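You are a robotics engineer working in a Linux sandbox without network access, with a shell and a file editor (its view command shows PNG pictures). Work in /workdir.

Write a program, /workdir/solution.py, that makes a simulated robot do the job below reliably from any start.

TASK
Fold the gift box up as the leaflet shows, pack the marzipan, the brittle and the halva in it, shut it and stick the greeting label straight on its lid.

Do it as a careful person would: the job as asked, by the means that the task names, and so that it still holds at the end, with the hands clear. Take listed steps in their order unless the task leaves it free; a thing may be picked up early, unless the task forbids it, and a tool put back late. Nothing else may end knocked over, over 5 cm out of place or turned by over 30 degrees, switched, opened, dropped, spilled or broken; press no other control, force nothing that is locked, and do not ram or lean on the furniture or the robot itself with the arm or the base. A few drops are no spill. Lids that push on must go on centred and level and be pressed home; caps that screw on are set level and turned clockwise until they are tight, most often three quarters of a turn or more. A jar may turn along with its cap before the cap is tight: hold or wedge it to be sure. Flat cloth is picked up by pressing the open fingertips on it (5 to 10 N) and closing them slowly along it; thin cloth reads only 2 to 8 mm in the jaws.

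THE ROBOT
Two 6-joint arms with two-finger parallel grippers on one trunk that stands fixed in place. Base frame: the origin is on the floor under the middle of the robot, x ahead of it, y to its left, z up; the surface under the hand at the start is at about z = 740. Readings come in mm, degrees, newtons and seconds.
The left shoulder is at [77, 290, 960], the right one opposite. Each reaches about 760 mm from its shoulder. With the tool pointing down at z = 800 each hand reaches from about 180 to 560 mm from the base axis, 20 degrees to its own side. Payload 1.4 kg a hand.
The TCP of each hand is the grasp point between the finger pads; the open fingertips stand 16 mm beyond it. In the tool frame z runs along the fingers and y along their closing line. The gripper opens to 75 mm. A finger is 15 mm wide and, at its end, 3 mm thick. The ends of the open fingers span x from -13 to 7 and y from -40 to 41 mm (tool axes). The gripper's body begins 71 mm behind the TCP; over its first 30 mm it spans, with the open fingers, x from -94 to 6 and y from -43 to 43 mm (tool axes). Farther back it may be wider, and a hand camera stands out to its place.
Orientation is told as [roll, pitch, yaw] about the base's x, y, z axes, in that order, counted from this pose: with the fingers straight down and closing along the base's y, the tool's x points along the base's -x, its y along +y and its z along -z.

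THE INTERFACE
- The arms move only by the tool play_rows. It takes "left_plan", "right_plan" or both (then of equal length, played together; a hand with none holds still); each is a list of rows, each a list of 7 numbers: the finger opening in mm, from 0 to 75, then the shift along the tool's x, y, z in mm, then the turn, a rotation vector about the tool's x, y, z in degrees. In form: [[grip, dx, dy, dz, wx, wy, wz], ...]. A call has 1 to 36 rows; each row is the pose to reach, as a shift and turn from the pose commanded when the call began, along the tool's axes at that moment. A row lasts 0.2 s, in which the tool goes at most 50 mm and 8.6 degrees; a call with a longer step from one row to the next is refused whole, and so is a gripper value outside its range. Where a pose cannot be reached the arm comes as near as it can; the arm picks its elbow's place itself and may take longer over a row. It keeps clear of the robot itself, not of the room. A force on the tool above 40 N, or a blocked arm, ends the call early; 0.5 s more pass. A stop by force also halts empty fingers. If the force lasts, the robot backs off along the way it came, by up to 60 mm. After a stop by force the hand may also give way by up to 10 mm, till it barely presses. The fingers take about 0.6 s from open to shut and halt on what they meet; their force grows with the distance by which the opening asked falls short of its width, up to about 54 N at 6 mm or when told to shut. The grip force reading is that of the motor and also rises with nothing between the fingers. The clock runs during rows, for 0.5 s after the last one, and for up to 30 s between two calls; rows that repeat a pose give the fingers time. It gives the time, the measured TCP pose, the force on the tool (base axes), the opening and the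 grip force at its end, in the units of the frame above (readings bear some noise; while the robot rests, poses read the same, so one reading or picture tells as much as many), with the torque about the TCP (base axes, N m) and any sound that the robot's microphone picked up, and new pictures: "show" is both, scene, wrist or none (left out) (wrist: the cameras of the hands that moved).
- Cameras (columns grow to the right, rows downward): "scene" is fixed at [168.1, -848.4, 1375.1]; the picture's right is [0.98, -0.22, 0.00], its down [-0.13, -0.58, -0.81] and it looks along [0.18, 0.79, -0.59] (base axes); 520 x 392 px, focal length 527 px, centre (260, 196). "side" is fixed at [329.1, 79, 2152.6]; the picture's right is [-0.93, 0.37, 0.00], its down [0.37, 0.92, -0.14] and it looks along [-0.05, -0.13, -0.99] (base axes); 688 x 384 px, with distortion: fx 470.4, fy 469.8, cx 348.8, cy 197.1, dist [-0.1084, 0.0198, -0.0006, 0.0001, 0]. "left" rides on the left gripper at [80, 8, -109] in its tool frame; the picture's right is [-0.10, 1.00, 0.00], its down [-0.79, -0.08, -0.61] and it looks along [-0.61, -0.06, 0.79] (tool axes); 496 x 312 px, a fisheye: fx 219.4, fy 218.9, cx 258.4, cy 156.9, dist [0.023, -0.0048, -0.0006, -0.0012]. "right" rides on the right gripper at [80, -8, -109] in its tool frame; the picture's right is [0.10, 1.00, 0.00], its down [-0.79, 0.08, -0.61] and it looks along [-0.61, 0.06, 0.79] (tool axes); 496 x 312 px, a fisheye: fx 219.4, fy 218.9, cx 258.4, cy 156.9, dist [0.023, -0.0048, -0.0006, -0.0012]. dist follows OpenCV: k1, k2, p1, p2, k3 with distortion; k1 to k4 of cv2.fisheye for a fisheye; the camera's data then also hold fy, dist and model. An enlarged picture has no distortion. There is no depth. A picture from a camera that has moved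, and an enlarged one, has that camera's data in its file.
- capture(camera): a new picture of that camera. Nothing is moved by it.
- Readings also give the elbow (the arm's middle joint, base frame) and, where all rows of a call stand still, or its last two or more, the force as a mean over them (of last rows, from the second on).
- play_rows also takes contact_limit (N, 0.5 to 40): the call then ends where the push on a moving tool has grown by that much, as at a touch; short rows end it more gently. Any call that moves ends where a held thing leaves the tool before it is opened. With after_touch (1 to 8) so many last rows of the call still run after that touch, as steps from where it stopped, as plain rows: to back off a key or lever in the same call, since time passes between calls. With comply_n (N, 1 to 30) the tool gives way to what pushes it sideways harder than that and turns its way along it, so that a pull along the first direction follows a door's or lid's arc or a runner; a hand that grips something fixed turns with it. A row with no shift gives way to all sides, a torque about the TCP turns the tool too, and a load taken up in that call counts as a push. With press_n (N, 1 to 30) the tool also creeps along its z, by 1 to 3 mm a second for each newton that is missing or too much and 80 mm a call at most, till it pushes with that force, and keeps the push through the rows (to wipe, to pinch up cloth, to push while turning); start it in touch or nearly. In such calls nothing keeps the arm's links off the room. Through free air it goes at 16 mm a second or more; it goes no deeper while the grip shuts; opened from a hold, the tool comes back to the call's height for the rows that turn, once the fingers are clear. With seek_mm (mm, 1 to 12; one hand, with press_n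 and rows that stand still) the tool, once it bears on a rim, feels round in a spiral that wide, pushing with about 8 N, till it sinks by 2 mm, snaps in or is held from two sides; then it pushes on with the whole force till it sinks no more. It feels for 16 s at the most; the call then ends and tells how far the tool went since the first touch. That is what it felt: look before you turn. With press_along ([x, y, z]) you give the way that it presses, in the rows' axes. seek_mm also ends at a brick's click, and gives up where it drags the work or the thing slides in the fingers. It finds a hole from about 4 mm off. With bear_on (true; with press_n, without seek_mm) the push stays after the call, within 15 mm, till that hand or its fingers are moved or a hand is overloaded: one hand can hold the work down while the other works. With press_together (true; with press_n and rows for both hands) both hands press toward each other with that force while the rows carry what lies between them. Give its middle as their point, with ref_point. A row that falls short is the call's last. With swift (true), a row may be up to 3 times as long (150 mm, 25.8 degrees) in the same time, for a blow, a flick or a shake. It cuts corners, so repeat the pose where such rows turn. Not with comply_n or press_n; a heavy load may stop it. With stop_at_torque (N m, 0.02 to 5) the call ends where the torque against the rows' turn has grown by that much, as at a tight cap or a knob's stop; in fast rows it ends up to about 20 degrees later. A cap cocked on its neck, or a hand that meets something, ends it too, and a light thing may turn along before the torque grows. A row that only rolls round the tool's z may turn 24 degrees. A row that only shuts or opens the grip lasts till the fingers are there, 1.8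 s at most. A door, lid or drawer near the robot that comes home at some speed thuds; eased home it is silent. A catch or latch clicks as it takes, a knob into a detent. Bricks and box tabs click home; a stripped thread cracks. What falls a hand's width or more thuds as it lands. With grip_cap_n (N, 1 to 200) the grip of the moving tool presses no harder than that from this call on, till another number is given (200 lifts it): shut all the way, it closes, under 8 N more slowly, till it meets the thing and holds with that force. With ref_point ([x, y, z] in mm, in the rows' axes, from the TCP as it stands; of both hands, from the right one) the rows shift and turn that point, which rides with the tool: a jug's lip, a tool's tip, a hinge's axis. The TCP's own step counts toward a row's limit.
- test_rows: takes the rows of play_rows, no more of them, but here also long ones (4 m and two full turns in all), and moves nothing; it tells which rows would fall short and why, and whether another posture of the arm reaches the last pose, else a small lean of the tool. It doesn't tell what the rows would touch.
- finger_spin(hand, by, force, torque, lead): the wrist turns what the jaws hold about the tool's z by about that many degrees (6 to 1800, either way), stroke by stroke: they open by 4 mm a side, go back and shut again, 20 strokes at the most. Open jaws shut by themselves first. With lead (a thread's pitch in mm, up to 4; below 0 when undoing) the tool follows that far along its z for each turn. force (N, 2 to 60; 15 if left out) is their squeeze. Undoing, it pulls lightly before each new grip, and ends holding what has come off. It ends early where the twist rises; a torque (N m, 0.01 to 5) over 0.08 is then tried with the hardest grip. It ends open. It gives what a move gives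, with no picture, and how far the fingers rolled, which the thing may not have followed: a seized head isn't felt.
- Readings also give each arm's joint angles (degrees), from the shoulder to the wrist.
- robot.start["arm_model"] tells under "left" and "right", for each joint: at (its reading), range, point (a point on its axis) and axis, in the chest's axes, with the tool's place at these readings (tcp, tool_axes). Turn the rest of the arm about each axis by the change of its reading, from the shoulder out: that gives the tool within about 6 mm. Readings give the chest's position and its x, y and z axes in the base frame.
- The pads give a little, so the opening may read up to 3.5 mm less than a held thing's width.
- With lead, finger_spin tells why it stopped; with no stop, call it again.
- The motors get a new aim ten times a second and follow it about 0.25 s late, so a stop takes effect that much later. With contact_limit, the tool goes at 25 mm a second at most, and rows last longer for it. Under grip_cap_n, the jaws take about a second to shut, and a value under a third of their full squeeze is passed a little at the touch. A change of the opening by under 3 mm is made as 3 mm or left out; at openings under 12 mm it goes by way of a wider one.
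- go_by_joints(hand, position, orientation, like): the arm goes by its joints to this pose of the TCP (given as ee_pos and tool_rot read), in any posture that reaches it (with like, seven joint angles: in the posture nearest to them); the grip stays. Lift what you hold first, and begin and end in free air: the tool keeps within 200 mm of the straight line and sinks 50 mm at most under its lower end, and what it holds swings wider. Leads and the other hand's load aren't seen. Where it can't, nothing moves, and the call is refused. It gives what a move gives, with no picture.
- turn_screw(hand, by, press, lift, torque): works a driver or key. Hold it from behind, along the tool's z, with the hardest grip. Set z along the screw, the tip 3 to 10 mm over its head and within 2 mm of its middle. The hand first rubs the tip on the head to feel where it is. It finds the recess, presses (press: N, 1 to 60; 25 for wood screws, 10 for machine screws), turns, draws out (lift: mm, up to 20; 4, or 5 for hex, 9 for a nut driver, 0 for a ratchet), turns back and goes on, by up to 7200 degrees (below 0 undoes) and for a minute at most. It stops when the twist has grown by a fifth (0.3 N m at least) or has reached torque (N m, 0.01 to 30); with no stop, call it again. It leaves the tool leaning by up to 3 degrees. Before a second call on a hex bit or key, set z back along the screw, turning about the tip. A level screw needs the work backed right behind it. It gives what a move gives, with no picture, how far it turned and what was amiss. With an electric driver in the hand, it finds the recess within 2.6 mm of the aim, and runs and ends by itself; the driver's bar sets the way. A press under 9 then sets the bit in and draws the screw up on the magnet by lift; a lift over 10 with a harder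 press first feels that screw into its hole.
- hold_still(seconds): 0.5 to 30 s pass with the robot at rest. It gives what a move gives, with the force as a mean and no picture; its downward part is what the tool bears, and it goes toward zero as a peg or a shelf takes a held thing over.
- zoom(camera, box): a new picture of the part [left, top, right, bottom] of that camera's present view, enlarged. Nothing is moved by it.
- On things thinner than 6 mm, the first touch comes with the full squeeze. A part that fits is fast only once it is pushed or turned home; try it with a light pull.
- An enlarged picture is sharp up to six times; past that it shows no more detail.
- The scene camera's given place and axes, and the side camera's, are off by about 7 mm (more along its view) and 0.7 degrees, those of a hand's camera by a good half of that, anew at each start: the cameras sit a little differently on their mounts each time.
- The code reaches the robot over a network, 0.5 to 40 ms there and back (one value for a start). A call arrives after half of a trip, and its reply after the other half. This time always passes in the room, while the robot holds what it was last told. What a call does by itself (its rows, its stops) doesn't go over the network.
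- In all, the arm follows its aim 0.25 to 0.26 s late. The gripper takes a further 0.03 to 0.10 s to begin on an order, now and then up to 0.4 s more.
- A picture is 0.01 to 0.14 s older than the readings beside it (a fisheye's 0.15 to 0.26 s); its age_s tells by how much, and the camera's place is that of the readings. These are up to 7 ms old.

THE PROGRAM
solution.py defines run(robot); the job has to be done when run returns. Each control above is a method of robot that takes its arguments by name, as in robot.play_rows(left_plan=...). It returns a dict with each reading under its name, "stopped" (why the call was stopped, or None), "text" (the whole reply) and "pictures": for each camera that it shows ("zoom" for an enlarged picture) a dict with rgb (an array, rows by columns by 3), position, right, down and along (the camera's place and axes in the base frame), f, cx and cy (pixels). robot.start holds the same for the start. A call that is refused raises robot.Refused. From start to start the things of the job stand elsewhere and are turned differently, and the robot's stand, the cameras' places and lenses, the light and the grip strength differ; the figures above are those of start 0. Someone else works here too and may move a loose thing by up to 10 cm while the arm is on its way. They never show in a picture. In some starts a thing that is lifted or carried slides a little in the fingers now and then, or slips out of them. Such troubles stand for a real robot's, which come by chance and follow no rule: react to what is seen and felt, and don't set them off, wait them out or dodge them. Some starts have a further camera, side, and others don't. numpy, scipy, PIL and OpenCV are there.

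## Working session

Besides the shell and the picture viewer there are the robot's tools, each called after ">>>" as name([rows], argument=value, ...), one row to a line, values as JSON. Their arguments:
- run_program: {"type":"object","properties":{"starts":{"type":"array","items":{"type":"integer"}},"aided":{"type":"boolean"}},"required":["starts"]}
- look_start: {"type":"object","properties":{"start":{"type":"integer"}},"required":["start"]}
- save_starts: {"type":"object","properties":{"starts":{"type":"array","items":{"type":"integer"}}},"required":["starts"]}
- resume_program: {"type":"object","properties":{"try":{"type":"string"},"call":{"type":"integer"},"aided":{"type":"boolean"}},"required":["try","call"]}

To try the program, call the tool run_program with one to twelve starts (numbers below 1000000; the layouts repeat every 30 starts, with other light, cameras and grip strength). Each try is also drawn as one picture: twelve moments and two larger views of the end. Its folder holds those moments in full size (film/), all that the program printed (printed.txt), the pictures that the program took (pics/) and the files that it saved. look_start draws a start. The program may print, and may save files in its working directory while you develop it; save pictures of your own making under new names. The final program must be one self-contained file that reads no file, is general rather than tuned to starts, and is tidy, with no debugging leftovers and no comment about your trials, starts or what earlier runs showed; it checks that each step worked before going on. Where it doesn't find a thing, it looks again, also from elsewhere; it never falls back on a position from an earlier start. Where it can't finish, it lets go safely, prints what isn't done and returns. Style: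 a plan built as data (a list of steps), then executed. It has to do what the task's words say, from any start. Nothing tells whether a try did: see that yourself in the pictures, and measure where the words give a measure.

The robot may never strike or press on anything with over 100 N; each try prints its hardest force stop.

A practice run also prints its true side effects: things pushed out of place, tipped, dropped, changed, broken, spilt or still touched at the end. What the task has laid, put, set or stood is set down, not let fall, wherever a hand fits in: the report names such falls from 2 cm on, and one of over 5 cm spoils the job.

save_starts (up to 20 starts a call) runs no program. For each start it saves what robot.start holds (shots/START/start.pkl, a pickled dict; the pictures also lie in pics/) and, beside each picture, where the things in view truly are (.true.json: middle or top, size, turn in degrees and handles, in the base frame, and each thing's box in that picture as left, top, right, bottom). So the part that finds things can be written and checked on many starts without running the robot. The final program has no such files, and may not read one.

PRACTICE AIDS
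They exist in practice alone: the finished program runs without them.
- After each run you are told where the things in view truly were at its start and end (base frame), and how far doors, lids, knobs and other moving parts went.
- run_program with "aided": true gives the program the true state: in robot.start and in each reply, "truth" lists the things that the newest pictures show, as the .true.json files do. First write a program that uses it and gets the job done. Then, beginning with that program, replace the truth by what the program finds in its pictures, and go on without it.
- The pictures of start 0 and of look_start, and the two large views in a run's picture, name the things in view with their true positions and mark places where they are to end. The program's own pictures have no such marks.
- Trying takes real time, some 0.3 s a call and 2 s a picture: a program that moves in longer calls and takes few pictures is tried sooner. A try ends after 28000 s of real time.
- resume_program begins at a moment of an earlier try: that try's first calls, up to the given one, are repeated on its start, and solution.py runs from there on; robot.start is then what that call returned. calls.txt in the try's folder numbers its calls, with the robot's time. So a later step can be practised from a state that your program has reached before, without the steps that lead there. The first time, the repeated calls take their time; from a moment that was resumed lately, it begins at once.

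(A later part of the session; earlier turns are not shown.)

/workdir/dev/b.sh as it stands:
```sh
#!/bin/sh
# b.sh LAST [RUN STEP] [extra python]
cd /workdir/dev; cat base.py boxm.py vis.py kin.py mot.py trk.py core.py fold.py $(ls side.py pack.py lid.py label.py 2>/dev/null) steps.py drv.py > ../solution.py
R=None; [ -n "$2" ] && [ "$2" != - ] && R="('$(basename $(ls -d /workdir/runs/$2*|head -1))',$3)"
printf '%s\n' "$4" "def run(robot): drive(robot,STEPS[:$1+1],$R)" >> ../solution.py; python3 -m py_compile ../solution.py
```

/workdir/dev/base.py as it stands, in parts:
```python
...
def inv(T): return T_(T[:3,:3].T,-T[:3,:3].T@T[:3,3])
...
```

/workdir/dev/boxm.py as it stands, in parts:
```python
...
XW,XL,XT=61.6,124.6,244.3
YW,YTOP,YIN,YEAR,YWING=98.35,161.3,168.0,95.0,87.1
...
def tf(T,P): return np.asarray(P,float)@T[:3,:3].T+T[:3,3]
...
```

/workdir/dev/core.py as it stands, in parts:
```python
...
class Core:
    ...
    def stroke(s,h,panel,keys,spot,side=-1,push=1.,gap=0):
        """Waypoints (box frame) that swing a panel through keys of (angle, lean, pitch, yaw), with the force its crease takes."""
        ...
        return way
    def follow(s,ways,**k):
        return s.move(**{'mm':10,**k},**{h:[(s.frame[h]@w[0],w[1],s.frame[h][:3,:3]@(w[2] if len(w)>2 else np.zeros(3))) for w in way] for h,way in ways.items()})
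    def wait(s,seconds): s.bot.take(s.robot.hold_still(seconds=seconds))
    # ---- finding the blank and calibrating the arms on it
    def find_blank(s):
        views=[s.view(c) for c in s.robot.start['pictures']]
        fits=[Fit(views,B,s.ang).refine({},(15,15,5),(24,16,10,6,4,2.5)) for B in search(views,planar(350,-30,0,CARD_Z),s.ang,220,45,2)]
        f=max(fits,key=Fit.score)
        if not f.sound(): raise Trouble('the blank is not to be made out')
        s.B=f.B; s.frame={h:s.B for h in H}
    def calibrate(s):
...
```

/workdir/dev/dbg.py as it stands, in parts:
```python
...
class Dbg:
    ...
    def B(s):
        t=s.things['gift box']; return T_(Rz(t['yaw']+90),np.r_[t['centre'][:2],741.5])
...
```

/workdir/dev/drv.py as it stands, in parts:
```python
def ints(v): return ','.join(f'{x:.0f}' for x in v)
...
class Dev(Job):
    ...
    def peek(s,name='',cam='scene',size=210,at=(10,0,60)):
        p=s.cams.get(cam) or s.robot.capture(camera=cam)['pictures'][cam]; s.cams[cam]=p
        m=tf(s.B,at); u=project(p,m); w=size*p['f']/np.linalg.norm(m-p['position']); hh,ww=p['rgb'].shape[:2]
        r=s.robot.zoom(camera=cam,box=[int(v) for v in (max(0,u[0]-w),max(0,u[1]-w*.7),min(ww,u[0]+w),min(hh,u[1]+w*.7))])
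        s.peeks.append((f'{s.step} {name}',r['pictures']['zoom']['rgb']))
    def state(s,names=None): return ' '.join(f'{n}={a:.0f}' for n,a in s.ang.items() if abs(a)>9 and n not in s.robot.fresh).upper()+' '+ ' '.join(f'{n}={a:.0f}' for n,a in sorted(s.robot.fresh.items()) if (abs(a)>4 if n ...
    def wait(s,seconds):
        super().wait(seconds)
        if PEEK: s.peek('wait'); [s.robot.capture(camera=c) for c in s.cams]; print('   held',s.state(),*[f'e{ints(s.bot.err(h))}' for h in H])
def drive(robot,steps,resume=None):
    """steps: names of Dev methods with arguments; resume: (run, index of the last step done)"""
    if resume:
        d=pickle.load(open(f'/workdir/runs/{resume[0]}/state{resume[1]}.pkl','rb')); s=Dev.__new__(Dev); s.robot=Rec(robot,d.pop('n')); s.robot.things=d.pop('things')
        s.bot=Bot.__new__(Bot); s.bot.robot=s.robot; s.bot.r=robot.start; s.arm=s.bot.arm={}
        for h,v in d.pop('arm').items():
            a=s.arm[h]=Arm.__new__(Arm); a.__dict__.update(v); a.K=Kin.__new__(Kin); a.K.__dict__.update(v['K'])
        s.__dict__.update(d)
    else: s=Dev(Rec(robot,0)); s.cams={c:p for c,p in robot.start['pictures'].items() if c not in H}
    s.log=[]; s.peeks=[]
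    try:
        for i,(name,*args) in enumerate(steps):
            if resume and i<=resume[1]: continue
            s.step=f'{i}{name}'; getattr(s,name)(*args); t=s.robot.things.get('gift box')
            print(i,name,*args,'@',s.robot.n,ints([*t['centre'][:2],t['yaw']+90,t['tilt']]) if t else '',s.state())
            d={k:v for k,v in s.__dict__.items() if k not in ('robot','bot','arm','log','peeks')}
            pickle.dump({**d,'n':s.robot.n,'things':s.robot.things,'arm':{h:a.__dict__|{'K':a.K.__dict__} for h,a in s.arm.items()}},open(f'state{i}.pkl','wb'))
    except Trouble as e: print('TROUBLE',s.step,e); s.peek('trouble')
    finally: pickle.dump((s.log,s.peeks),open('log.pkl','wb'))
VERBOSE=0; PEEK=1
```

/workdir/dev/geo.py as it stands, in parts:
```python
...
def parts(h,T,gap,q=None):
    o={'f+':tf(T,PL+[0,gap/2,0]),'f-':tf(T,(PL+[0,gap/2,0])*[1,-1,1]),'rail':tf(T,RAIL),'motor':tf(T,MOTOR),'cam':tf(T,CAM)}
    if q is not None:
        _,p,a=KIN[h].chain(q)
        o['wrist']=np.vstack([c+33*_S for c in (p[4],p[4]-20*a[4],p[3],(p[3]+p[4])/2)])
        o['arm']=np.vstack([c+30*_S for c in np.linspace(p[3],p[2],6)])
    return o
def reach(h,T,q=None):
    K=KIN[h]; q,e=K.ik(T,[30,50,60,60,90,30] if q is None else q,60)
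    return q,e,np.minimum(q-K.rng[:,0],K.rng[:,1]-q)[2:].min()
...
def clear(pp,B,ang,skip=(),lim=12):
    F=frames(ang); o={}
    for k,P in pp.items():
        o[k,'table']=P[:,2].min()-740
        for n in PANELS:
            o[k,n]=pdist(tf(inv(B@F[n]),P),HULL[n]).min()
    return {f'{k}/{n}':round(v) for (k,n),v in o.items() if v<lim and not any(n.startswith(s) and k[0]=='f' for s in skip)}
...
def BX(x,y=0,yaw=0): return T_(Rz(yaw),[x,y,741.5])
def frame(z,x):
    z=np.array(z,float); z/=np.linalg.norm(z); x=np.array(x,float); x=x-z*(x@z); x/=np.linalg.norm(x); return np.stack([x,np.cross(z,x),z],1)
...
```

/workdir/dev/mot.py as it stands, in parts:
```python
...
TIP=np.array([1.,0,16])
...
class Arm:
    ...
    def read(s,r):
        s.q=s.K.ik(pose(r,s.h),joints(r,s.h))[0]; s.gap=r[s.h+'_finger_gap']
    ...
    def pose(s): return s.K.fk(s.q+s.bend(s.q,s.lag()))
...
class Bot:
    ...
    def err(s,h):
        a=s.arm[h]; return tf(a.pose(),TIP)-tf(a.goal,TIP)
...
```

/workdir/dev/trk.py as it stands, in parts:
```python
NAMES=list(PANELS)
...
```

```bash
cd /workdir; cat dev/vis.py dev/trk.py dev/sh2.py dev/lib.py dev/geo.py dev/lay.py
```

```text
def robust_fit(res,x,scale,steps=4,prior=None,eps=1e-2):
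    """Gauss-Newton with Cauchy weights; prior: 1/sigma for each unknown"""
    x=np.array(x,float); P=np.zeros(len(x)) if prior is None else np.asarray(prior,float)**2
    for _ in range(steps):
        r=res(x); J=np.stack([(res(x+eps*e)-r)/eps for e in np.eye(len(x))],1)
        d=np.zeros(len(x))
        for _ in range(5):
            w=1/(1+((r+J@d)/scale)**2)/scale**2
            A=J.T@(J*w[:,None])+np.diag(P+1e-9); d=-np.linalg.solve(A,J.T@(w*r)+P*x)
        x=x+d
    return x,res(x),A
def peak(d,s):
    k=np.clip(np.argmax(d,1),1,d.shape[1]-2); a,b,c=np.take_along_axis(d,k[:,None]+[-1,0,1],1).T
    return s[k]+(s[1]-s[0])*np.clip(.5*(a-c)/np.minimum(a-2*b+c,-1e-6),-1,1),b
FINGER_BACK=[(6,3.3,11),(6,4.2,6),(6,5.3,0),(6,6.35,-6),(6,7.6,-12),(6,9.95,-18),(6,12.45,-24),(6,15,-30)]
FINGER_PAD=[(-9.7,.4,12),(-14.3,.4,7),(-19.8,.4,0),(-23.9,.4,-7),(-28.2,.4,-14)]
FINGER_END=[(6,1.5,14.8)]
def finger_edges(gap):
    P=np.array(FINGER_BACK+FINGER_PAD+FINGER_END)+[0,gap/2,0]; D=np.array([(0,1,0)]*8+[(0,-1,0)]*5+[(0,0,1.)])
    return np.vstack([P,P*[1,-1,1]]),np.vstack([D,D*[1,-1,1]])
def fit_mount(pics,X,gap):
    p=pics[0]; img=cv2.GaussianBlur(np.mean([q['rgb'][...,1] for q in pics],0).astype(np.float32),(0,0),.6)
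    P,D=finger_edges(gap); m=np.zeros(6)
    for reach in (14,8,5,3,2.5):
        u=project(p,P,X@delta(m)); n=project(p,P+D,X@delta(m))-u; n/=np.linalg.norm(n,axis=1)[:,None]
        s=np.arange(-reach-1,reach+1.1,.5); pr=np.log(sample(img,u[:,None]+s[None,:,None]*n[:,None])+20) if reach>4 else sample(img,u[:,None]+s[None,:,None]*n[:,None])
        t=u+peak(pr[:,4:]-pr[:,:-4],s[2:-2])[0][:,None]*n
        m,r,A=robust_fit(lambda m:((project(p,P,X@delta(m))-t)*n).sum(1),m,max(.4,reach/5),2,1/MOUNT_SPREAD)
    return m,A,np.median(np.abs(r))
MOUNT_SPREAD=np.array([2.5,2.5,4.5,.3,.3,.3])
NAMES=list(PANELS)
HULL={n:cv2.convexHull(p['poly'].astype(np.float32),clockwise=False)[:,0].astype(float) for n,p in PANELS.items()}
def half_planes(poly):
    d=np.roll(poly,-1,0)-poly; n=np.c_[d[:,1],-d[:,0]]/np.linalg.norm(d,axis=1)[:,None]
    return n,(n*poly).sum(1)
SIDES={n:half_planes(p) for n,p in HULL.items()}
def outside(name,P):
    n,c=SIDES[name]; return (P[...,:2]@n.T-c).max(-1)
def rims(step=3.):
    rows=[]
    for k,(name,p) in enumerate(PANELS.items()):
        for a,b in zip(p['poly'],np.roll(p['poly'],-1,0)):
            L=np.linalg.norm(b-a)
            if L<6: continue
            d=(b-a)/L; n=np.array([d[1],-d[0]])
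            for t in np.linspace(2.5,L-2.5,max(1,int(L/step))):
                q=a+d*t
                if abs(q[1])>227 and 19<abs(q[0])<45: continue
                joint=[max(k,j) for j,o in enumerate(NAMES) if (PANELS[o]['parent']==name or p['parent']==o) and outside(o,q+n)<0]
                rows.append([*q,0,*n,0,k,joint[0] if joint else -1])
    rows=np.array(rows); return rows[:,:3],rows[:,3:6],rows[:,6].astype(int),rows[:,7].astype(int)
RIM,RIM_OUT,RIM_PANEL,RIM_HINGE=rims()
def stack(B,ang):
    F=frames(ang); return B@np.array([F[n] for n in NAMES])
def carry(F,P,k): return np.einsum('nij,nj->ni',F[k,:3,:3],P)+F[k,:3,3]
def first_hit(F,eye,P,own):
    """how far along each ray from the eye through P (1 at P) it first meets a panel other than its own"""
    best=np.full(len(P),np.inf)
    for k,name in enumerate(NAMES):
        o=(eye-F[k,:3,3])@F[k,:3,:3]; d=(P-eye)@F[k,:3,:3]
        t=(np.sign(o[2])*HALF_T-o[2])/np.where(np.abs(d[:,2])<1e-9,1e-9,d[:,2])
        best=np.where((t>0)&(t<best)&(own!=k)&(outside(name,o+t[:,None]*d)<0),t,best)
    return best
def corners(a,b): return np.array(np.meshgrid(*zip(a,b))).reshape(3,-1).T.astype(float)
def hand_parts(gap):
    plate=np.array([(6,0,16),(-5,0,16),(6,3.5,16),(6,8,-12),(-35,0,-15),(6,24,-50),(-55,0,-30),(6,0,-66)])
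    root=np.array([(6,0,-30),(-55,0,-30),(-94,0,-43),(-94,0,-66),(6,24,-66),(6,24,-50),(-94,8,-66)])
    fingers=[(part+[0,gap/2,0])*[1,s,1] for part in (plate,root) for s in (1,-1)]
    return fingers+[corners((-94,-43,-90),(6,43,-66)),corners((-76,-32,-260),(-12,32,-90)),corners((76,-20,-135),(104,20,-107))]
def hand_mask(p,C,hands):
    mask=np.zeros(p['rgb'].shape[:2],np.uint8)
    for T,gap,own in hands:
        for part in hand_parts(gap)[:5 if own else 7]:
            P=tf(T,np.vstack([part,(part[:,None]+part[None]).reshape(-1,3)/2])); d=P-C[:3,3]
            P=P[d@C[:3,2]>.1*np.linalg.norm(d,axis=1)]
            if len(P)>2:
                hull=cv2.convexHull(project(p,P,C).astype(np.int32)); cv2.fillConvexPoly(mask,hull,1); cv2.polylines(mask,[hull],True,1,7 if own else 17)
    return mask
class View:
    """A picture, prepared for finding the card in it. error: spread of the camera's place about pivot (mm, degrees)."""
    def __init__(s,p,C,hands=(),pivot=None,error=(4,1.2)):
        s.p,s.C,s.eye=p,C,C[:3,3]
        s.pivot=T_(np.eye(3),s.eye if pivot is None else pivot); s.error=np.repeat(error,3).astype(float)
        a=cv2.GaussianBlur(p['rgb'].astype(np.float32),(0,0),.8)
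        s.green=np.log((a[...,1]+6)/(a[...,0]+6)); s.diff=a[...,1]-a[...,0]; s.light=np.log(a[...,1]+10)
        rows,cols=np.indices(a.shape[:2])
        s.free=1.-hand_mask(p,C,hands).astype(np.float32)
        if p.get('model')=='fisheye': s.free[np.hypot(cols-p['cx'],rows-p['cy'])>236]=0
    def px(s,P): return project(s.p,P,s.C)
    def shift(s,x): return s.pivot@delta(x)@inv(s.pivot)
    def edges(s,F,ang,which=None):
        """The rim points that should show: place on the panel, panel, pixel, outward normal, and whether card lies beyond."""
        fold=np.array([ang.get(n,0.) for n in NAMES]+[0])[RIM_HINGE]
        use=(RIM_HINGE<0)|(fold>30)
        if which is not None: use&=np.isin(RIM_PANEL,which)
        k,N,fold,cut=RIM_PANEL[use],RIM_OUT[use],fold[use],RIM_HINGE[use]<0
        side=np.sign(np.einsum('nj,nj->n',s.eye-F[k,:3,3],F[k,:3,2]))
        L=RIM[use]+side[:,None]*[0,0,HALF_T]-N*(np.where(side>0,1.1,-.5)*HALF_T*np.tan(np.radians(np.minimum(fold,140))/2))[:,None]
        P=carry(F,L,k); u=s.px(P); far=np.linalg.norm(P-s.eye,axis=1)
        t=s.px(carry(F,L+np.cross([0,0,1],N),k))-u; n=np.c_[t[:,1],-t[:,0]]/(np.linalg.norm(t,axis=1)[:,None]+1e-9)
        scale=((s.px(carry(F,L+N,k))-u)*n).sum(1); n*=np.sign(scale)[:,None]; scale=np.abs(scale)
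        band=((s.px(carry(F,L-side[:,None]*[0,0,2*HALF_T],k))-u)*n).sum(1)
        ok=(scale>.12)&((P-s.eye)@s.C[:3,2]>.2*far)&(sample(s.free,u[:,None])[:,0]>.99)&((1-first_hit(F,s.eye,P,k))*far<2.5)
        beyond=first_hit(F,s.eye,carry(F,L+N*(3/np.maximum(scale,.3))[:,None],k),k)
        card=np.isfinite(beyond)&~(cut&(band>1.2))
        ok&=~(card&cut&((beyond-1)*far<6))
        return L[ok],k[ok],u[ok],n[ok],card[ok]
    def response(s,u,n,card,reach):
        """How much each place along the normals looks like the card's edge."""
        t=np.arange(-reach-2,reach+2.1,.5); pts=u[:,None]+t[None,:,None]*n[:,None]
        g,l,free,d=(sample(m,pts) for m in (s.green,s.light,s.free,s.diff))
        colour=np.clip((g[:,:-8]-.08)/.1,0,1)*np.clip((g[:,:-8]-np.minimum(g[:,6:-2],g[:,8:])-.06)/.12,0,1)
        colour*=np.clip((d[:,2:-6]-d[:,6:-2])/np.maximum(d[:,:-8],3),0,None)
        shade=np.clip((np.minimum(g[:,:-8],g[:,8:])-.08)/.1,0,1)*np.abs(l[:,2:-6]-l[:,6:-2])*2.5
        return t[4:-4],np.nan_to_num(np.where(card[:,None],np.maximum(colour,shade),colour)*free[:,:-8]*free[:,8:])
    def score(s,F,ang,which=None,reach=2):
        """Rim points that lie on an edge count for the model, the others against it."""
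        L,k,u,n,card=s.edges(F,ang,which)
        if len(u)==0: return 0.
        t,r=s.response(u,n,card,reach)
        return float(((np.minimum(r/.4,1)*np.exp(-.5*(t/reach)**2)).max(1)-np.where(card,.2,.4)).sum())
def family(name):
    ks=[]
    for k,n in enumerate(NAMES):
        if n==name or (PANELS[n]['parent'] and NAMES.index(PANELS[n]['parent']) in ks): ks.append(k)
    return ks
def planar(x,y,yaw,z=0.): return T_(Rz(yaw),[x,y,z])
class Fit:
    """The box's pose and hinge angles, and for each view the shift by which that camera sees it displaced."""
    def __init__(s,views,B,ang):
        s.views,s.B,s.ang=views,B,dict(ang); s.shifts=[np.eye(4)]*len(views); s.errors=np.zeros((len(views),6))
        s.count=0; s.share=0.; s.sigma={}; s.seen={}
    def score(s,ang=None,which=None,reach=2):
        ang=ang or s.ang; F=stack(s.B,ang)
        return sum(v.score(E@F,ang,which,reach) for v,E in zip(s.views,s.shifts))
    def scan(s,name,low,high):
        """Tries a hinge over its range and keeps the angle that the pictures bear out best."""
        tries=np.arange(low,high+1,3.)
        scores=[s.score({**s.ang,name:a},family(name),3)-.02*abs(a-s.ang.get(name,0)) for a in tries]
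        s.ang[name]=tries[np.argmax(scores)]
    def refine(s,spread,moved=(10,10,3),reaches=(14,8,5,3,2.5)):
        """Moves the model onto the edges in view. spread: how far off each hinge may be; moved: likewise the box."""
        free=list(spread); m=3+6*len(s.views); B,ang=s.B,s.ang
        x=np.r_[np.zeros(3),s.errors.ravel(),np.zeros(len(free))]
        prior=1/np.concatenate([moved,*[v.error for v in s.views],[spread[n] for n in free]])
        def state(x): return B@planar(*x[:3]),{**ang,**{n:ang.get(n,0.)+d for n,d in zip(free,x[m:])}},[v.shift(e) for v,e in zip(s.views,x[3:m].reshape(-1,6))]
        for reach in reaches:
            s.B,s.ang,s.shifts=state(x); F=stack(s.B,s.ang); found=[]; tally=[]
            for v,E in zip(s.views,s.shifts):
                L,k,u,n,card=v.edges(E@F,s.ang); off=top=np.zeros(0)
                if len(u):
                    t,r=v.response(u,n,card,reach); off,top=peak(r*np.exp(-.5*(t/reach)**2),t)
                ok=top>.12; found.append((L[ok],k[ok],(u+off[:,None]*n)[ok],n[ok],np.where(card,.6,1)[ok]))
                tally.append(np.c_[k,card,ok&(np.abs(off)<1.3)])
            if sum(len(f[0]) for f in found)<20: return s
            def misses(x):
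                B,ang,shifts=state(x); F=stack(B,ang)
                return np.concatenate([((v.px(carry(E@F,L,k))-goal)*n).sum(1)*w for v,E,(L,k,goal,n,w) in zip(s.views,shifts,found)])
            x,_,A=robust_fit(misses,x,max(.6,reach/4),2,prior*2)
        s.B,s.ang,s.shifts=state(x); s.errors=x[3:m].reshape(-1,6); k,card,good=np.vstack(tally).T
        s.count=int(good.sum()); s.share=good[card==0].sum()/max(1,(card==0).sum())
        s.sigma=dict(zip(free,2*np.sqrt(np.diag(np.linalg.inv(A)))[m:])); s.seen={n:int(good[k==j].sum()) for j,n in enumerate(NAMES)}
        return s
    def sound(s): return s.count>60 and s.share>.62
def inner_points(step=22.):
    P,k=[],[]
    for j,name in enumerate(NAMES):
        low,high=HULL[name].min(0)+7,HULL[name].max(0)-7
        grid=np.array([(x,y,0) for x in np.linspace(low[0],high[0],int((high[0]-low[0])/step)+2) for y in np.linspace(low[1],high[1],int(max(0,high[1]-low[1])/step)+2)])
        grid=grid[outside(name,grid)<-5]; P.append(grid); k+=[j]*len(grid)
    return np.vstack(P),np.array(k)
INNER,INNER_PANEL=inner_points()
def search(views,B,ang,shift,turn,keep=4):
    """The poses within shift (mm) and turn (degrees) of B at which the model covers the most green, best first."""
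    F=stack(np.eye(4),ang); cut=np.flatnonzero(RIM_HINGE<0)[::5]
    inner=carry(F,INNER,INNER_PANEL); ring=carry(F,RIM[cut]+16*RIM_OUT[cut],RIM_PANEL[cut])
    steps=np.arange(-shift,shift+1,12.); grid=np.array([(x,y,0) for x in steps for y in steps]); turns=np.arange(-turn,turn+1,5.)
    total=np.zeros((len(turns),len(grid)))
    for v in views:
        clear=ring[np.isinf(first_hit(F,tf(inv(B),v.eye),ring,-1))]; P=np.vstack([inner,clear])
        weight=np.r_[np.ones(len(inner)),-.7*np.ones(len(clear))]; evidence=cv2.blur(np.clip(v.green/.2,-1,1)*v.free,(5,5))
        for j,a in enumerate(turns):
            W=tf(B@planar(0,0,a),P)+grid[:,None]; ahead=(W-v.eye)@v.C[:3,2]>10
            total[j]+=(np.nan_to_num(sample(evidence,v.px(W)))*ahead)@weight
    out=[]
    for _ in range(keep):
        j,i=np.unravel_index(np.argmax(total),total.shape); out.append(planar(*grid[i,:2],0)@B@planar(0,0,turns[j]))
        total[np.ix_(np.abs(turns-turns[j])<8,np.linalg.norm(grid-grid[i],axis=1)<20)]=-np.inf
    return out
exec(open('/workdir/dev/lib.py').read())
import os
def getrun(a): return sorted(glob.glob('/workdir/runs/*'),key=os.path.getmtime)[-1] if a=='-' else glob.glob(f'/workdir/runs/{a}*')[0]
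def views_of(e): return [View(p,C,[(*e['hands'][h],h==c) for h in H],pv[:3,3],er[[0,3]]) for c,(p,C,pv,er) in zip(e['hs'],e['views'])]
if __name__=='__main__':
    log,peeks=pickle.load(open(getrun(sys.argv[1])+'/log.pkl','rb')); ims=[]; W=int(os.environ.get('W',400))
    for a in sys.argv[2:]:
        if a[0]=='p':
            for i in (eval(f'[{a[1:]}]') if a[1:] else range(len(peeks))): ims.append((f'p{i} {peeks[i][0]}',(255*(peeks[i][1]/255.)**.7).astype(np.uint8)))
        else:
            for i in eval(f'[{a}]'):
                e=log[i]
                for v,E in zip(views_of(e),e['shifts']): ims.append((f"{i} {e['step']}",draw_edges(v,E@e['B'],e['ang'],max(1,W/496))))
    out=[]
    for n,a in ims:
        a=cv2.resize(a,(W,int(a.shape[0]*W/a.shape[1])),interpolation=cv2.INTER_AREA); cv2.putText(a,n,(3,14),0,.5,(255,255,0),1,cv2.LINE_AA); out.append(a)
    save('a.png',tile(out,min(len(out),int(os.environ.get('N',4)))))
import sys,glob
for f in ('base','boxm','vis','kin','mot','trk'): exec(open(f'/workdir/dev/{f}.py').read())
exec(open('/workdir/dev/ortho.py').read().split('from base import *')[1])
def shot(i):
    d=pickle.load(open(f'/workdir/shots/{i}/start.pkl','rb')); T={}
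    for f in glob.glob(f'/workdir/shots/{i}/pics/*.true.json'):
        for t in json.load(open(f))['things']: T[t['name']]=t
    return d,T
def boxT(T):
    b=T['gift box']; return T_(Rz(b['yaw']+90),np.array(b['centre'])+[0,0,.4])
def save(fn,a): cv2.imwrite('/workdir/v/'+fn,np.ascontiguousarray(a[:,:,::-1]))
def tile(ims,n):
    h=max(i.shape[0] for i in ims); w=max(i.shape[1] for i in ims)
    ims=[np.pad(i,((0,h-i.shape[0]),(0,w-i.shape[1]),(0,0))) for i in ims]
    while len(ims)%n: ims.append(0*ims[0])
    return np.vstack([np.hstack(ims[k:k+n]) for k in range(0,len(ims),n)])
def lastrun():
    import os
    return sorted(glob.glob('/workdir/runs/*'))[-1]
def loadrec(run):
    f=open((glob.glob(f'/workdir/runs/{run}*')[0] if run!='-' else lastrun())+'/rec.pkl','rb'); o=[]
    while True:
        try: o.append(pickle.load(f))
        except EOFError: return o
class Replay:
    class Refused(Exception): pass
    def __init__(s,run): s.rec=loadrec(run); s.start=s.rec[0][2]; s.i=0
    def __getattr__(s,n):
        def f(**k):
            s.i+=1; assert s.rec[s.i][0]==n,(s.i,n,s.rec[s.i][0]); return s.rec[s.i][2]
        return f

def draw_edges(v,B,ang,z=1.):
    img=cv2.resize((255*(v.p['rgb']/255.)**.7).astype(np.uint8),None,fx=z,fy=z); L,k,u,n,card=v.edges(stack(B,ang),ang)
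    for q,c in zip(u*z-.5,card): cv2.circle(img,(int(q[0]*4),int(q[1]*4)),2,(255,255,0) if c else (255,0,255),-1,cv2.LINE_AA,2)
    return img
exec(open('/workdir/dev/lib.py').read())
_d,_=shot(7); KIN={h:Kin(_d['arm_model'][h]) for h in H}; SG=dict(left=1,right=-1)
def _plate():
    zs=np.array([15,11,6,0,-7,-15,-22,-30,-40,-50,-60]); xe=np.interp(-zs,[-15,-6,15,30,40,43,60],[-4,-14,-35,-55,-75,-94,-94]); th=np.interp(-zs,[-15,0,12,30,50,60],[3,5.3,7.6,15,24,24]); o=[]
    for z,x0,t in zip(zs,xe,th):
        for x in np.linspace(x0,6,max(2,int((6-x0)/9)+1)):
            o+=[(x,0,z),(x,max(3,t*np.interp(x,[x0,6],[.25,1])),z)]
    return np.array(o)
PL=_plate()
def _box(a,b,s=12):
    g=np.meshgrid(*[np.linspace(p,q,max(2,int((q-p)/s)+1)) for p,q in zip(a,b)],indexing='ij'); P=np.stack(g,-1).reshape(-1,3)
    return P[((P==a)|(P==b)).any(1)]
RAIL=_box([-94,-43,-90],[6,43,-66]); MOTOR=np.array([(-44.5+29*np.cos(a),29*np.sin(a),z) for a in np.arange(0,6.2,.5) for z in np.arange(-195,-89,15)])
CAM=np.vstack([_box([76,-20,-135],[104,20,-107]),np.linspace([-15,0,-130],[80,0,-122],9)])
_S=np.random.RandomState(0).randn(40,3); _S/=np.linalg.norm(_S,axis=1)[:,None]
def parts(h,T,gap,q=None):
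    o={'f+':tf(T,PL+[0,gap/2,0]),'f-':tf(T,(PL+[0,gap/2,0])*[1,-1,1]),'rail':tf(T,RAIL),'motor':tf(T,MOTOR),'cam':tf(T,CAM)}
    if q is not None:
        _,p,a=KIN[h].chain(q)
        o['wrist']=np.vstack([c+33*_S for c in (p[4],p[4]-20*a[4],p[3],(p[3]+p[4])/2)])
        o['arm']=np.vstack([c+30*_S for c in np.linspace(p[3],p[2],6)])
    return o
def reach(h,T,q=None):
    K=KIN[h]; q,e=K.ik(T,[30,50,60,60,90,30] if q is None else q,60)
    return q,e,np.minimum(q-K.rng[:,0],K.rng[:,1]-q)[2:].min()
def pdist(P,poly):
    a=poly; d=np.roll(poly,-1,0)-a; r=P[:,None,:2]-a
    t=np.clip((r*d).sum(2)/(d*d).sum(1),0,1); e=np.linalg.norm(r-t[...,None]*d,axis=2).min(1)
    ins=((d[:,0]*r[...,1]-d[:,1]*r[...,0])>=-1e-6).all(1)
    return np.hypot(np.where(ins,0,e),P[:,2])-1.5
def clear(pp,B,ang,skip=(),lim=12):
    F=frames(ang); o={}
    for k,P in pp.items():
        o[k,'table']=P[:,2].min()-740
        for n in PANELS:
            o[k,n]=pdist(tf(inv(B@F[n]),P),HULL[n]).min()
    return {f'{k}/{n}':round(v) for (k,n),v in o.items() if v<lim and not any(n.startswith(s) and k[0]=='f' for s in skip)}
def hh(p1,p2):
    from scipy.spatial import cKDTree
    return min((round(cKDTree(a).query(b)[0].min()),k,n) for k,a in p1.items() for n,b in p2.items())
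def BX(x,y=0,yaw=0): return T_(Rz(yaw),[x,y,741.5])
def frame(z,x):
    z=np.array(z,float); z/=np.linalg.norm(z); x=np.array(x,float); x=x-z*(x@z); x/=np.linalg.norm(x); return np.stack([x,np.cross(z,x),z],1)
def fingers(gap): return np.vstack([PL+[0,gap/2,0],(PL+[0,gap/2,0])*[1,-1,1]])
def dense(gap):
    zs=np.linspace(15,-50,27); xe=np.interp(-zs,[-15,-6,15,30,40,43,60],[-4,-14,-35,-55,-75,-94,-94]); th=np.interp(-zs,[-15,0,12,30,50,60],[3,5.3,7.6,15,24,24])
    P=np.vstack([np.c_[xe,0*zs+3,zs],np.c_[0*zs+6,th,zs],np.c_[xe,0*zs,zs],np.c_[0*zs+6,0*zs,zs]])+[0,gap/2,0]
    return np.vstack([P,P*[1,-1,1]])
def touch(F,poly,R,spot,gap=0,side=-1):
    """tool pose with the tip over `spot` of the panel and the fingers just touching its face"""
    T=at([*spot,0],F[:3,:3].T@R); P=tf(T,dense(gap)); ins=pdist(P*[1,1,0],poly)<-1
    T[2,3]+=side*(1.5-(P[ins,2]*side).min()); return F@T
def hand(h,lean,pitch,yaw): return Rx(-SG[h]*lean)@Ry(pitch)@Rz(-SG[h]*yaw)@R0
exec(open('/workdir/dev/lib.py').read())
def rect(c,yaw,a,b): return tf(planar(c[0],c[1],yaw),[(x,y,0) for x in np.linspace(-a/2,a/2,15) for y in np.linspace(-b/2,b/2,15)])
def obst(i):
    d,T=shot(i); L=T['greeting label']; sw=[T[n] for n in ('marzipan','brittle','halva')]
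    Fd=rect(tf(planar(*L['centre'][:2],L['yaw']+90),[40,0,0]),L['yaw']+90,120,118); Fd=np.vstack([Fd,rect(L['centre'],L['yaw']+90,85,60)])
    Sw=np.vstack([rect(t['centre'],t['yaw'],*t['size'][:2]) for t in sw])
    c=np.mean([t['centre'] for t in sw],0); ax=np.array(sw[0]['centre'])-sw[2]['centre']; Bd=rect(c,np.degrees(np.arctan2(ax[1],ax[0])),250,130)
    return Fd,Sw,Bd,T
def gap(P,x0,x1,u):
    dx=np.maximum(x0-P[:,0],P[:,0]-x1); dy=np.abs(P[:,1])-u
    return np.where((dx>0)&(dy>0),np.hypot(dx,dy),np.maximum(dx,dy)).min()
```

View /workdir/start0/pics/000_scene.png

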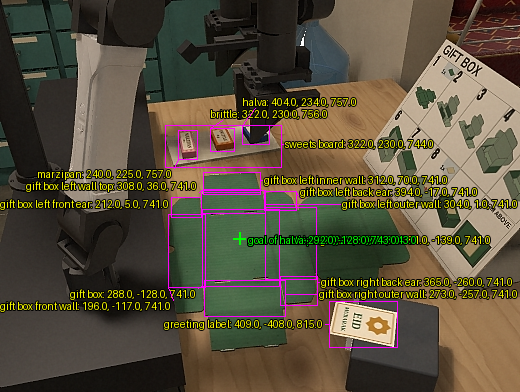

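```bash
cd /workdir; python3 - <<'E'
import re
s=open('dev/drv.py').read()
s=s.replace("        s.__dict__.update(d)\n","        s.__dict__.update(d); s.ang.update(FIX)\n").replace("VERBOSE=0; PEEK=1","VERBOSE=0; PEEK=1; FIX={}")
open('dev/drv.py','w').write(s)
E
dev/b.sh 9 049 7 "FIX=dict(earFR=0)"
```

```text
(no output)
```

>>> resume_program(try="049_start7", call=96, aided=true)

```text
start 7: the program ran to its end; ended at 246 s after 24 calls; force stops 0; side effects: eid box is still touched; picture: runs/050_start7/film.png
truly, at the start (base frame, mm): gift box middle [317.0, -31.0, 741.0], turned -97.0 degrees; marzipan middle [570.0, 432.0, 757.0], turned 165.0 degrees; gift box inside top [321.0, -31.0, 743.0], turned -97.0 degrees; brittle middle [555.0, 351.0, 756.0], turned 169.0 degrees; halva middle [539.0, 271.0, 757.0], turned 173.0 degrees; greeting label middle [469.0, -362.0, 815.0], turned -106.0 degrees; gift box front wall middle [225.0, -19.0, 741.0], turned to 0.0 degrees (shut 90.0, open 0.0); gift box right front ear middle [211.0, -140.0, 741.0], turned to -0.0 degrees (shut 90.0, open 0.0); gift box right outer wall middle [301.0, -160.0, 741.0], turned to 0.0 degrees (shut 90.0, open 0.0); gift box right wall top middle [296.0, -194.0, 741.0], turned to 0.0 degrees (shut 90.0, open 0.0); gift box back wall middle [410.0, -43.0, 741.0], turned to -0.0 degrees (shut 90.0, open 0.0); gift box right back ear middle [393.0, -164.0, 741.0], turned to 0.0 degrees (shut 90.0, open 0.0); gift box left front ear middle [242.0, 102.0, 741.0], turned to -0.0 degrees (shut 90.0, open 0.0); gift box right inner wall middle [292.0, -228.0, 741.0], turned to 0.0 degrees (shut 90.0, open 0.0); gift box left outer wall middle [334.0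, 98.0, 741.0], turned to 0.0 degrees (shut 90.0, open 0.0); gift box left wall top middle [339.0, 133.0, 741.0], turned to 0.0 degrees (shut 90.0, open 0.0)
truly, at the end (base frame, mm): gift box middle [437.0, -34.0, 741.0], turned -78.0 degrees; marzipan middle [570.0, 432.0, 757.0], turned 165.0 degrees; gift box inside top [441.0, -33.0, 743.0], turned -78.0 degrees; brittle middle [555.0, 351.0, 756.0], turned 169.0 degrees; halva middle [539.0, 271.0, 757.0], turned 173.0 degrees; greeting label middle [469.0, -362.0, 815.0], turned -106.0 degrees; gift box left outer wall middle [409.0, 93.0, 742.0], turned to 0.2 degrees (shut 90.0, open 0.0); gift box front wall middle [372.0, -49.0, 772.0], turned to 81.0 degrees (shut 90.0, open 0.0); gift box back wall middle [513.0, -17.0, 768.0], turned to 58.1 degrees (shut 90.0, open 0.0); gift box left front ear middle [345.0, 71.0, 771.0], turned to -1.0 degrees (shut 90.0, open 0.0); gift box left back ear middle [481.0, 100.0, 771.0], turned to 13.8 degrees (shut 90.0, open 0.0); gift box left wall top middle [401.0, 127.0, 742.0], turned to 0.7 degrees (shut 90.0, open 0.0); gift box left inner wall middle [394.0, 160.0, 743.0], turned to 0.5 degrees (shut 90.0, open 0.0); gift box lid middle [560.0, -7.0, 846.0], turned to -0.1 degrees (shut 90.0, open 0.0); gift box left lid wing middle [537.0, 101.0, 847.0], turned to 0.0 degrees (shut 90.0, open 0.0); gift box right front ear middle [401.0, -167.0, 772.0], turned to 6.4 degrees (shut 90.0, open 0.0)
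truly, parts that move: gift box front wall turns from 90 (shut) to 0 (open) degrees: 0 at the start, 0 to 137.6 on the way, 81 at the end; gift box right front ear turns from 90 (shut) to 0 (open) degrees: -0 at the start, -5.8 to 7.1 on the way, 6.4 at the end; gift box right outer wall turns from 90 (shut) to 0 (open) degrees: 0 at the start, 0 to 0.5 on the way, 0 at the end; gift box right wall top turns from 90 (shut) to 0 (open) degrees: 0 at the start, 0 to 1.3 on the way, 0.9 at the end; gift box back wall turns from 90 (shut) to 0 (open) degrees: -0 at the start, -0 to 78.6 on the way, 58.1 at the end; gift box right back ear turns from 90 (shut) to 0 (open) degrees: 0 at the start, 0 to 24 on the way, 24 at the end; gift box left front ear turns from 90 (shut) to 0 (open) degrees: -0 at the start, -5.8 to 1.2 on the way, -1 at the end; gift box right inner wall turns from 90 (shut) to 0 (open) degrees: 0 at the start, 0 to 1.2 on the way, 0.6 at the end
  look#0 l 255 0.94 d6,-8,-0
  look#1 r 214 0.76 d6,-7,-0
   held  back=76 earBL=14 earFR=7 front=96 e-4,10,-2 e-33,-2,-2
  look#2 r 305 0.83 d3,-9,-2
8 crease_ear right F @ 110 435,-40,9,0 EARFR=51 back=76 earBL=14 front=81
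unreachable right [ 457.9 -262.6  903.9] [ 36.8 -11.4  30. ] [ -5.   53.2  51.4  88.   54.4 -43.7] 21.064630405943355
  look#3 r 366 0.91 d5,-8,-1
unreachable right [ 556.1 -205.3  797.7] [49.3 -0.5  8.3] [ -2.5  79.4  31.   76.4  41.8 -14.8] 40.695261715934734
STOP stopped in row 13 (right hand): the arm was blocked (hand on something outside); the commanded pose is now the measured one
   held EARFR=51 back=70 earBL=14 earBR=24 front=81 e1,6,2 e2,-1,3
  look#4 r 308 0.78 d12,-12,-2 earFR=51(6)
9 crease_ear right B @ 120 437,-34,12,0 EARBR=48 back=58 earBL=14 earFR=6 front=81
```

```bash
cd /workdir; W=480 N=3 python3 dev/sh2.py - p0,1 1,2
```

```text
(no output)
```

View /workdir/v/a.png

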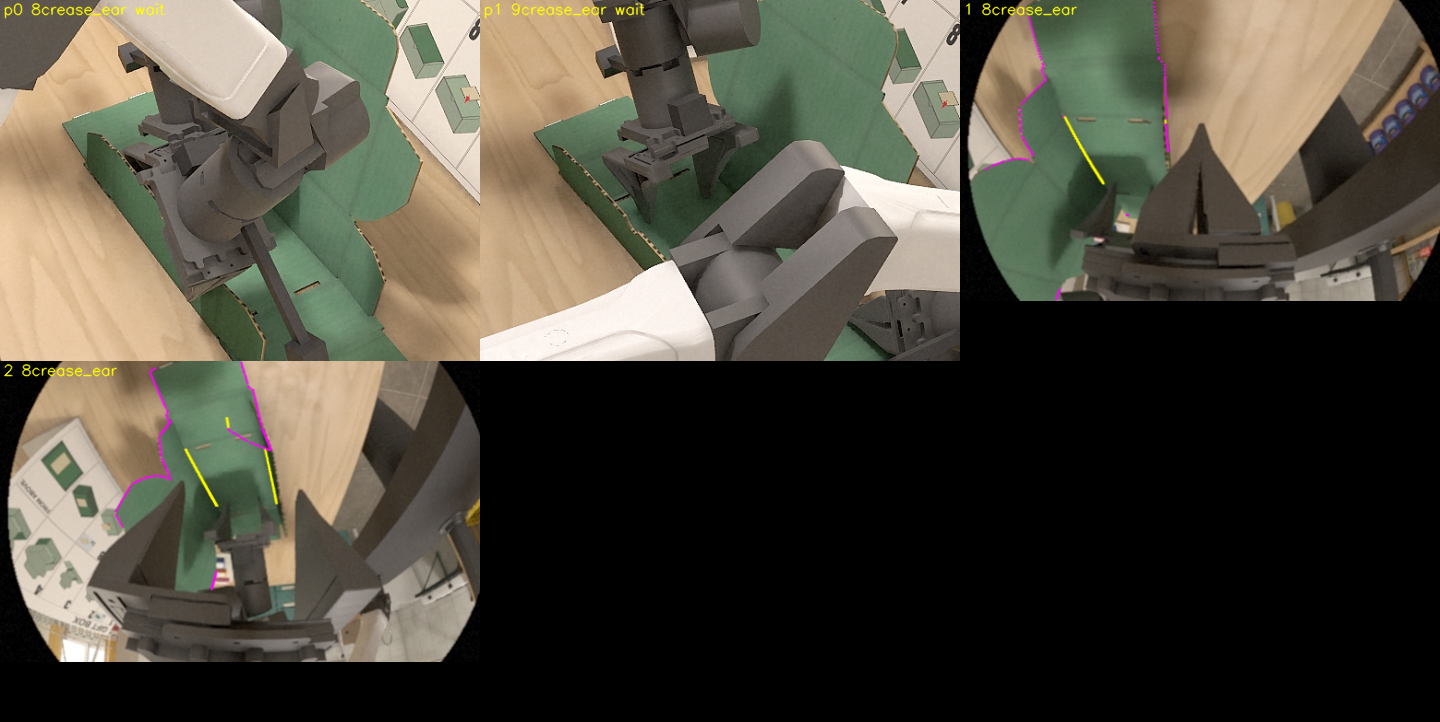

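```bash
cd /workdir; cat > dev/off.py <<'E'
exec(open('/workdir/dev/geo.py').read())
_gt=touch
for f in ('core','fold','side','pack','lid','label'):
    try: exec(open(f'/workdir/dev/{f}.py').read())
    except FileNotFoundError: pass
def fake(B,ang,cls=None):
    s=(cls or Fold).__new__(cls or Fold); s.B=B; s.ang={**{n:0. for n in NAMES},**ang}; s.frame={h:B for h in H}; s.holding=set(); return s
E
cat > /tmp/t.py <<'E'
exec(open('/workdir/dev/off.py').read())
s=fake(BX(429,-44,5),dict(front=81,back=76,earBL=14,earBR=5))
keys=[(-18,15,0,90),(45,20,0,90),(90,33,0,90),(148,35,3,90)]
for T,g,F in s.stroke('right','earFR',keys,(-XW-27,-YEAR-42)):
    q,e,m=reach('right',s.B@T); print(tf(T,TIP),F,round(e),round(m),clear(parts('right',s.B@T,0,q),s.B,s.ang,skip=('earFR',)))
E
python3 /tmp/t.py; grep -n "" runs/050_start7/calls.txt | sed -n 97,112p | cut -c1-200
```

```text
[ -92.1 -130.5   22.5] [ 0. -0.  0.] 0 45 {}
[ -84.2 -134.8   23.8] [ 0. -0.  0.] 0 44 {}
[ -74.5 -137.3   25.3] [0. 0. 0.] 0 42 {}
[ -70.1 -138.8   26. ] [0.2 0.  0. ] 0 41 {}
[ -65.1 -139.9   26.8] [0.3 0.1 0. ] 0 41 {}
[ -59.4 -140.3   27.7] [0.2 0.1 0. ] 0 40 {}
[ -51.9 -138.7   28.9] [0.3 0.2 0. ] 0 40 {}
[ -46.2 -136.6   29.8] [0.3 0.3 0. ] 0 39 {}
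[ -40.4 -132.3   30.7] [0.3 0.4 0. ] 0 38 {}
[ -35.1 -127.1   31.5] [0.2 0.5 0. ] 0 38 {}
[ -31.1 -122.1   32.2] [0.2 0.6 0. ] 0 38 {}
[ -27.6 -115.3   32.7] [0.1 0.6 0. ] 0 38 {}
[ -25.4 -109.4   33.1] [0.1 0.7 0. ] 0 38 {}
[ -23.9 -102.9   33.3] [-0.   0.8 -0. ] 0 39 {}
[-23.4 -95.   33.4] [-0.2  0.8 -0. ] 0 40 {}
[-24.1 -87.6  33.3] [-0.3  0.9 -0.1] 0 40 {}
[-26.3 -80.3  32.9] [-0.5  0.9 -0.1] 0 41 {}
[-29.7 -73.3  32.4] [-0.7  0.8 -0.1] 0 42 {}
[-34.3 -67.1  31.7] [-0.9  0.8 -0.1] 0 43 {}
[-39.5 -62.1  30.8] [-1.   0.7 -0.2] 0 44 {}
97:97 196.6 s play_rows
98:98 199.2 s play_rows
99:99 199.2 s capture
100:100 202.3 s play_rows
101:101 204.2 s play_rows
102:102 204.2 s capture
103:103 210.1 s play_rows
104:104 216.6 s hold_still
105:105 216.6 s zoom
106:106 216.7 s capture
107:107 216.7 s capture
108:108 220.3 s play_rows
109:109 222.0 s play_rows
110:110 222.1 s capture
111:111 226.9 s play_rows
112:112 226.9 s capture
```

```bash
cd /workdir; python3 - <<'E'
s=open('dev/drv.py').read()
s=s.replace("    def wait(s,seconds):\n","""    def follow(s,ways,**k):
        n=max(map(len,ways.values()))
        if not TRACE or n<=TRACE[0]+2: return super().follow(ways,**k)
        for i in range(0,n,TRACE[0]):
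            r=super().follow({h:w[i:i+TRACE[0]] or w[-1:] for h,w in ways.items()},**k); [s.robot.capture(camera=c) for c in list(s.cams)+list(ways)]
            print('   ',i,s.state(TRACE[1:]).split('  ')[-1],*[f'{ints(tf(inv(s.frame[h])@s.arm[h].pose(),TIP))} e{ints(s.frame[h][:3,:3].T@s.bot.err(h))}' for h in ways])
            if TPEEK: s.peek(str(i),**TPEEK)
        return r
    def wait(s,seconds):
""").replace("FIX={}","FIX={}; TRACE=None; TPEEK=None")
open('dev/drv.py','w').write(s)
E
dev/b.sh 8 049 7 "FIX=dict(earFR=0); TRACE=(3,'earFR','front'); TPEEK=dict(cam='scene',size=110,at=(-40,-100,30))"
```

```text
(no output)
```

>>> resume_program(try="049_start7", call=96, aided=true)

```text
start 7: the program ran to its end; ended at 229 s after 67 calls; force stops 0; side effects: eid box is still touched; picture: runs/051_start7/film.png
truly, at the start (base frame, mm): gift box middle [317.0, -31.0, 741.0], turned -97.0 degrees; marzipan middle [570.0, 432.0, 757.0], turned 165.0 degrees; gift box inside top [321.0, -31.0, 743.0], turned -97.0 degrees; brittle middle [555.0, 351.0, 756.0], turned 169.0 degrees; halva middle [539.0, 271.0, 757.0], turned 173.0 degrees; greeting label middle [469.0, -362.0, 815.0], turned -106.0 degrees; gift box front wall middle [225.0, -19.0, 741.0], turned to 0.0 degrees (shut 90.0, open 0.0); gift box right front ear middle [211.0, -140.0, 741.0], turned to -0.0 degrees (shut 90.0, open 0.0); gift box right outer wall middle [301.0, -160.0, 741.0], turned to 0.0 degrees (shut 90.0, open 0.0); gift box right wall top middle [296.0, -194.0, 741.0], turned to 0.0 degrees (shut 90.0, open 0.0); gift box back wall middle [410.0, -43.0, 741.0], turned to -0.0 degrees (shut 90.0, open 0.0); gift box right back ear middle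 [393.0, -164.0, 741.0], turned to 0.0 degrees (shut 90.0, open 0.0); gift box left front ear middle [242.0, 102.0, 741.0], turned to -0.0 degrees (shut 90.0, open 0.0); gift box right inner wall middle [292.0, -228.0, 741.0], turned to 0.0 degrees (shut 90.0, open 0.0); gift box left outer wall middle [334.0, 98.0, 741.0], turned to 0.0 degrees (shut 90.0, open 0.0); gift box left wall top middle [339.0, 133.0, 741.0], turned to 0.0 degrees (shut 90.0, open 0.0)
truly, at the end (base frame, mm): gift box middle [437.0, -40.0, 741.0], turned -80.0 degrees; marzipan middle [570.0, 432.0, 757.0], turned 165.0 degrees; gift box inside top [440.0, -39.0, 743.0], turned -80.0 degrees; brittle middle [555.0, 351.0, 756.0], turned 169.0 degrees; halva middle [539.0, 271.0, 757.0], turned 173.0 degrees; greeting label middle [469.0, -362.0, 815.0], turned -106.0 degrees; gift box left outer wall middle [413.0, 88.0, 741.0], turned to 0.0 degrees (shut 90.0, open 0.0); gift box front wall middle [371.0, -52.0, 772.0], turned to 81.2 degrees (shut 90.0, open 0.0); gift box back wall middle [505.0, -27.0, 772.0], turned to 75.2 degrees (shut 90.0, open 0.0); gift box left back ear middle [477.0, 91.0, 772.0], turned to 13.8 degrees (shut 90.0, open 0.0); gift box left front ear middle [349.0, 69.0, 771.0], turned to -1.1 degrees (shut 90.0, open 0.0); gift box left wall top middle [407.0, 122.0, 742.0], turned to 0.8 degrees (shut 90.0, open 0.0); gift box lid middle [528.0, -23.0, 860.0], turned to -0.1 degrees (shut 90.0, open 0.0); gift box left inner wall middle [401.0, 156.0, 742.0], turned to 0.5 degrees (shut 90.0, open 0.0); gift box left lid wing middle [508.0, 86.0, 861.0], turned to 0.0 degrees (shut 90.0, open 0.0); gift box right lid wing middle [549.0, -131.0, 861.0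], turned to -1.2 degrees (shut 90.0, open 0.0)
truly, parts that move: gift box front wall turns from 90 (shut) to 0 (open) degrees: 0 at the start, 0 to 97.1 on the way, 81.2 at the end; gift box right front ear turns from 90 (shut) to 0 (open) degrees: -0 at the start, -1.1 to 22.6 on the way, 9 at the end; gift box right outer wall turns from 90 (shut) to 0 (open) degrees: 0 at the start, -0.1 to 0.2 on the way, 0.1 at the end; gift box right wall top turns from 90 (shut) to 0 (open) degrees: 0 at the start, 0 to 0.7 on the way, 0.6 at the end; gift box back wall turns from 90 (shut) to 0 (open) degrees: -0 at the start, -0 to 76 on the way, 75.2 at the end; gift box right back ear turns from 90 (shut) to 0 (open) degrees: 0 at the start, 0 to 5.4 on the way, 5.4 at the end; gift box left front ear turns from 90 (shut) to 0 (open) degrees: -0 at the start, -1.1 to -0 on the way, -1.1 at the end; gift box right inner wall turns from 90 (shut) to 0 (open) degrees: 0 at the start, 0 to 0.8 on the way, 0.7 at the end
  look#0 l 258 0.95 d6,-8,-0
  look#1 r 224 0.75 d6,-7,-0
    0  earFR=2 front=81 -77,-138,25 e-2,-0,-0
    3  earFR=6 front=91 -65,-139,27 e-5,2,-1
    6  earFR=15 front=96 -57,-137,26 e-16,-4,-5
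    9  earFR=22 front=96 -53,-132,25 e-25,-17,-8
    12  earFR=22 front=96 -54,-131,26 e-30,-36,-8
    15  earFR=23 front=96 -58,-124,26 e-27,-51,-7
    18  earFR=8 front=96 -75,-66,28 e-34,-3,-3
   held  back=76 earBL=14 earFR=8 front=96 e-4,10,-2 e-35,-2,-2
    0  earFR=8 front=96 -57,-78,34 e-31,6,-0
    3  earFR=9 front=97 -46,-102,32 e-19,8,-2
    6  earFR=11 front=96 -41,-120,30 e-8,3,-3
    9  earFR=9 front=81 -34,-169,98 e2,1,-1
  look#2 r 311 0.64 d2,-9,-2 front=61(81)
8 crease_ear right F @ 163 437,-40,10,0 EARFR=45 back=75 earBL=14 front=81
```

```bash
cd /workdir; W=400 N=4 python3 dev/sh2.py - p0,1,2,3,4,5,6,9
```

```text
(no output)
```

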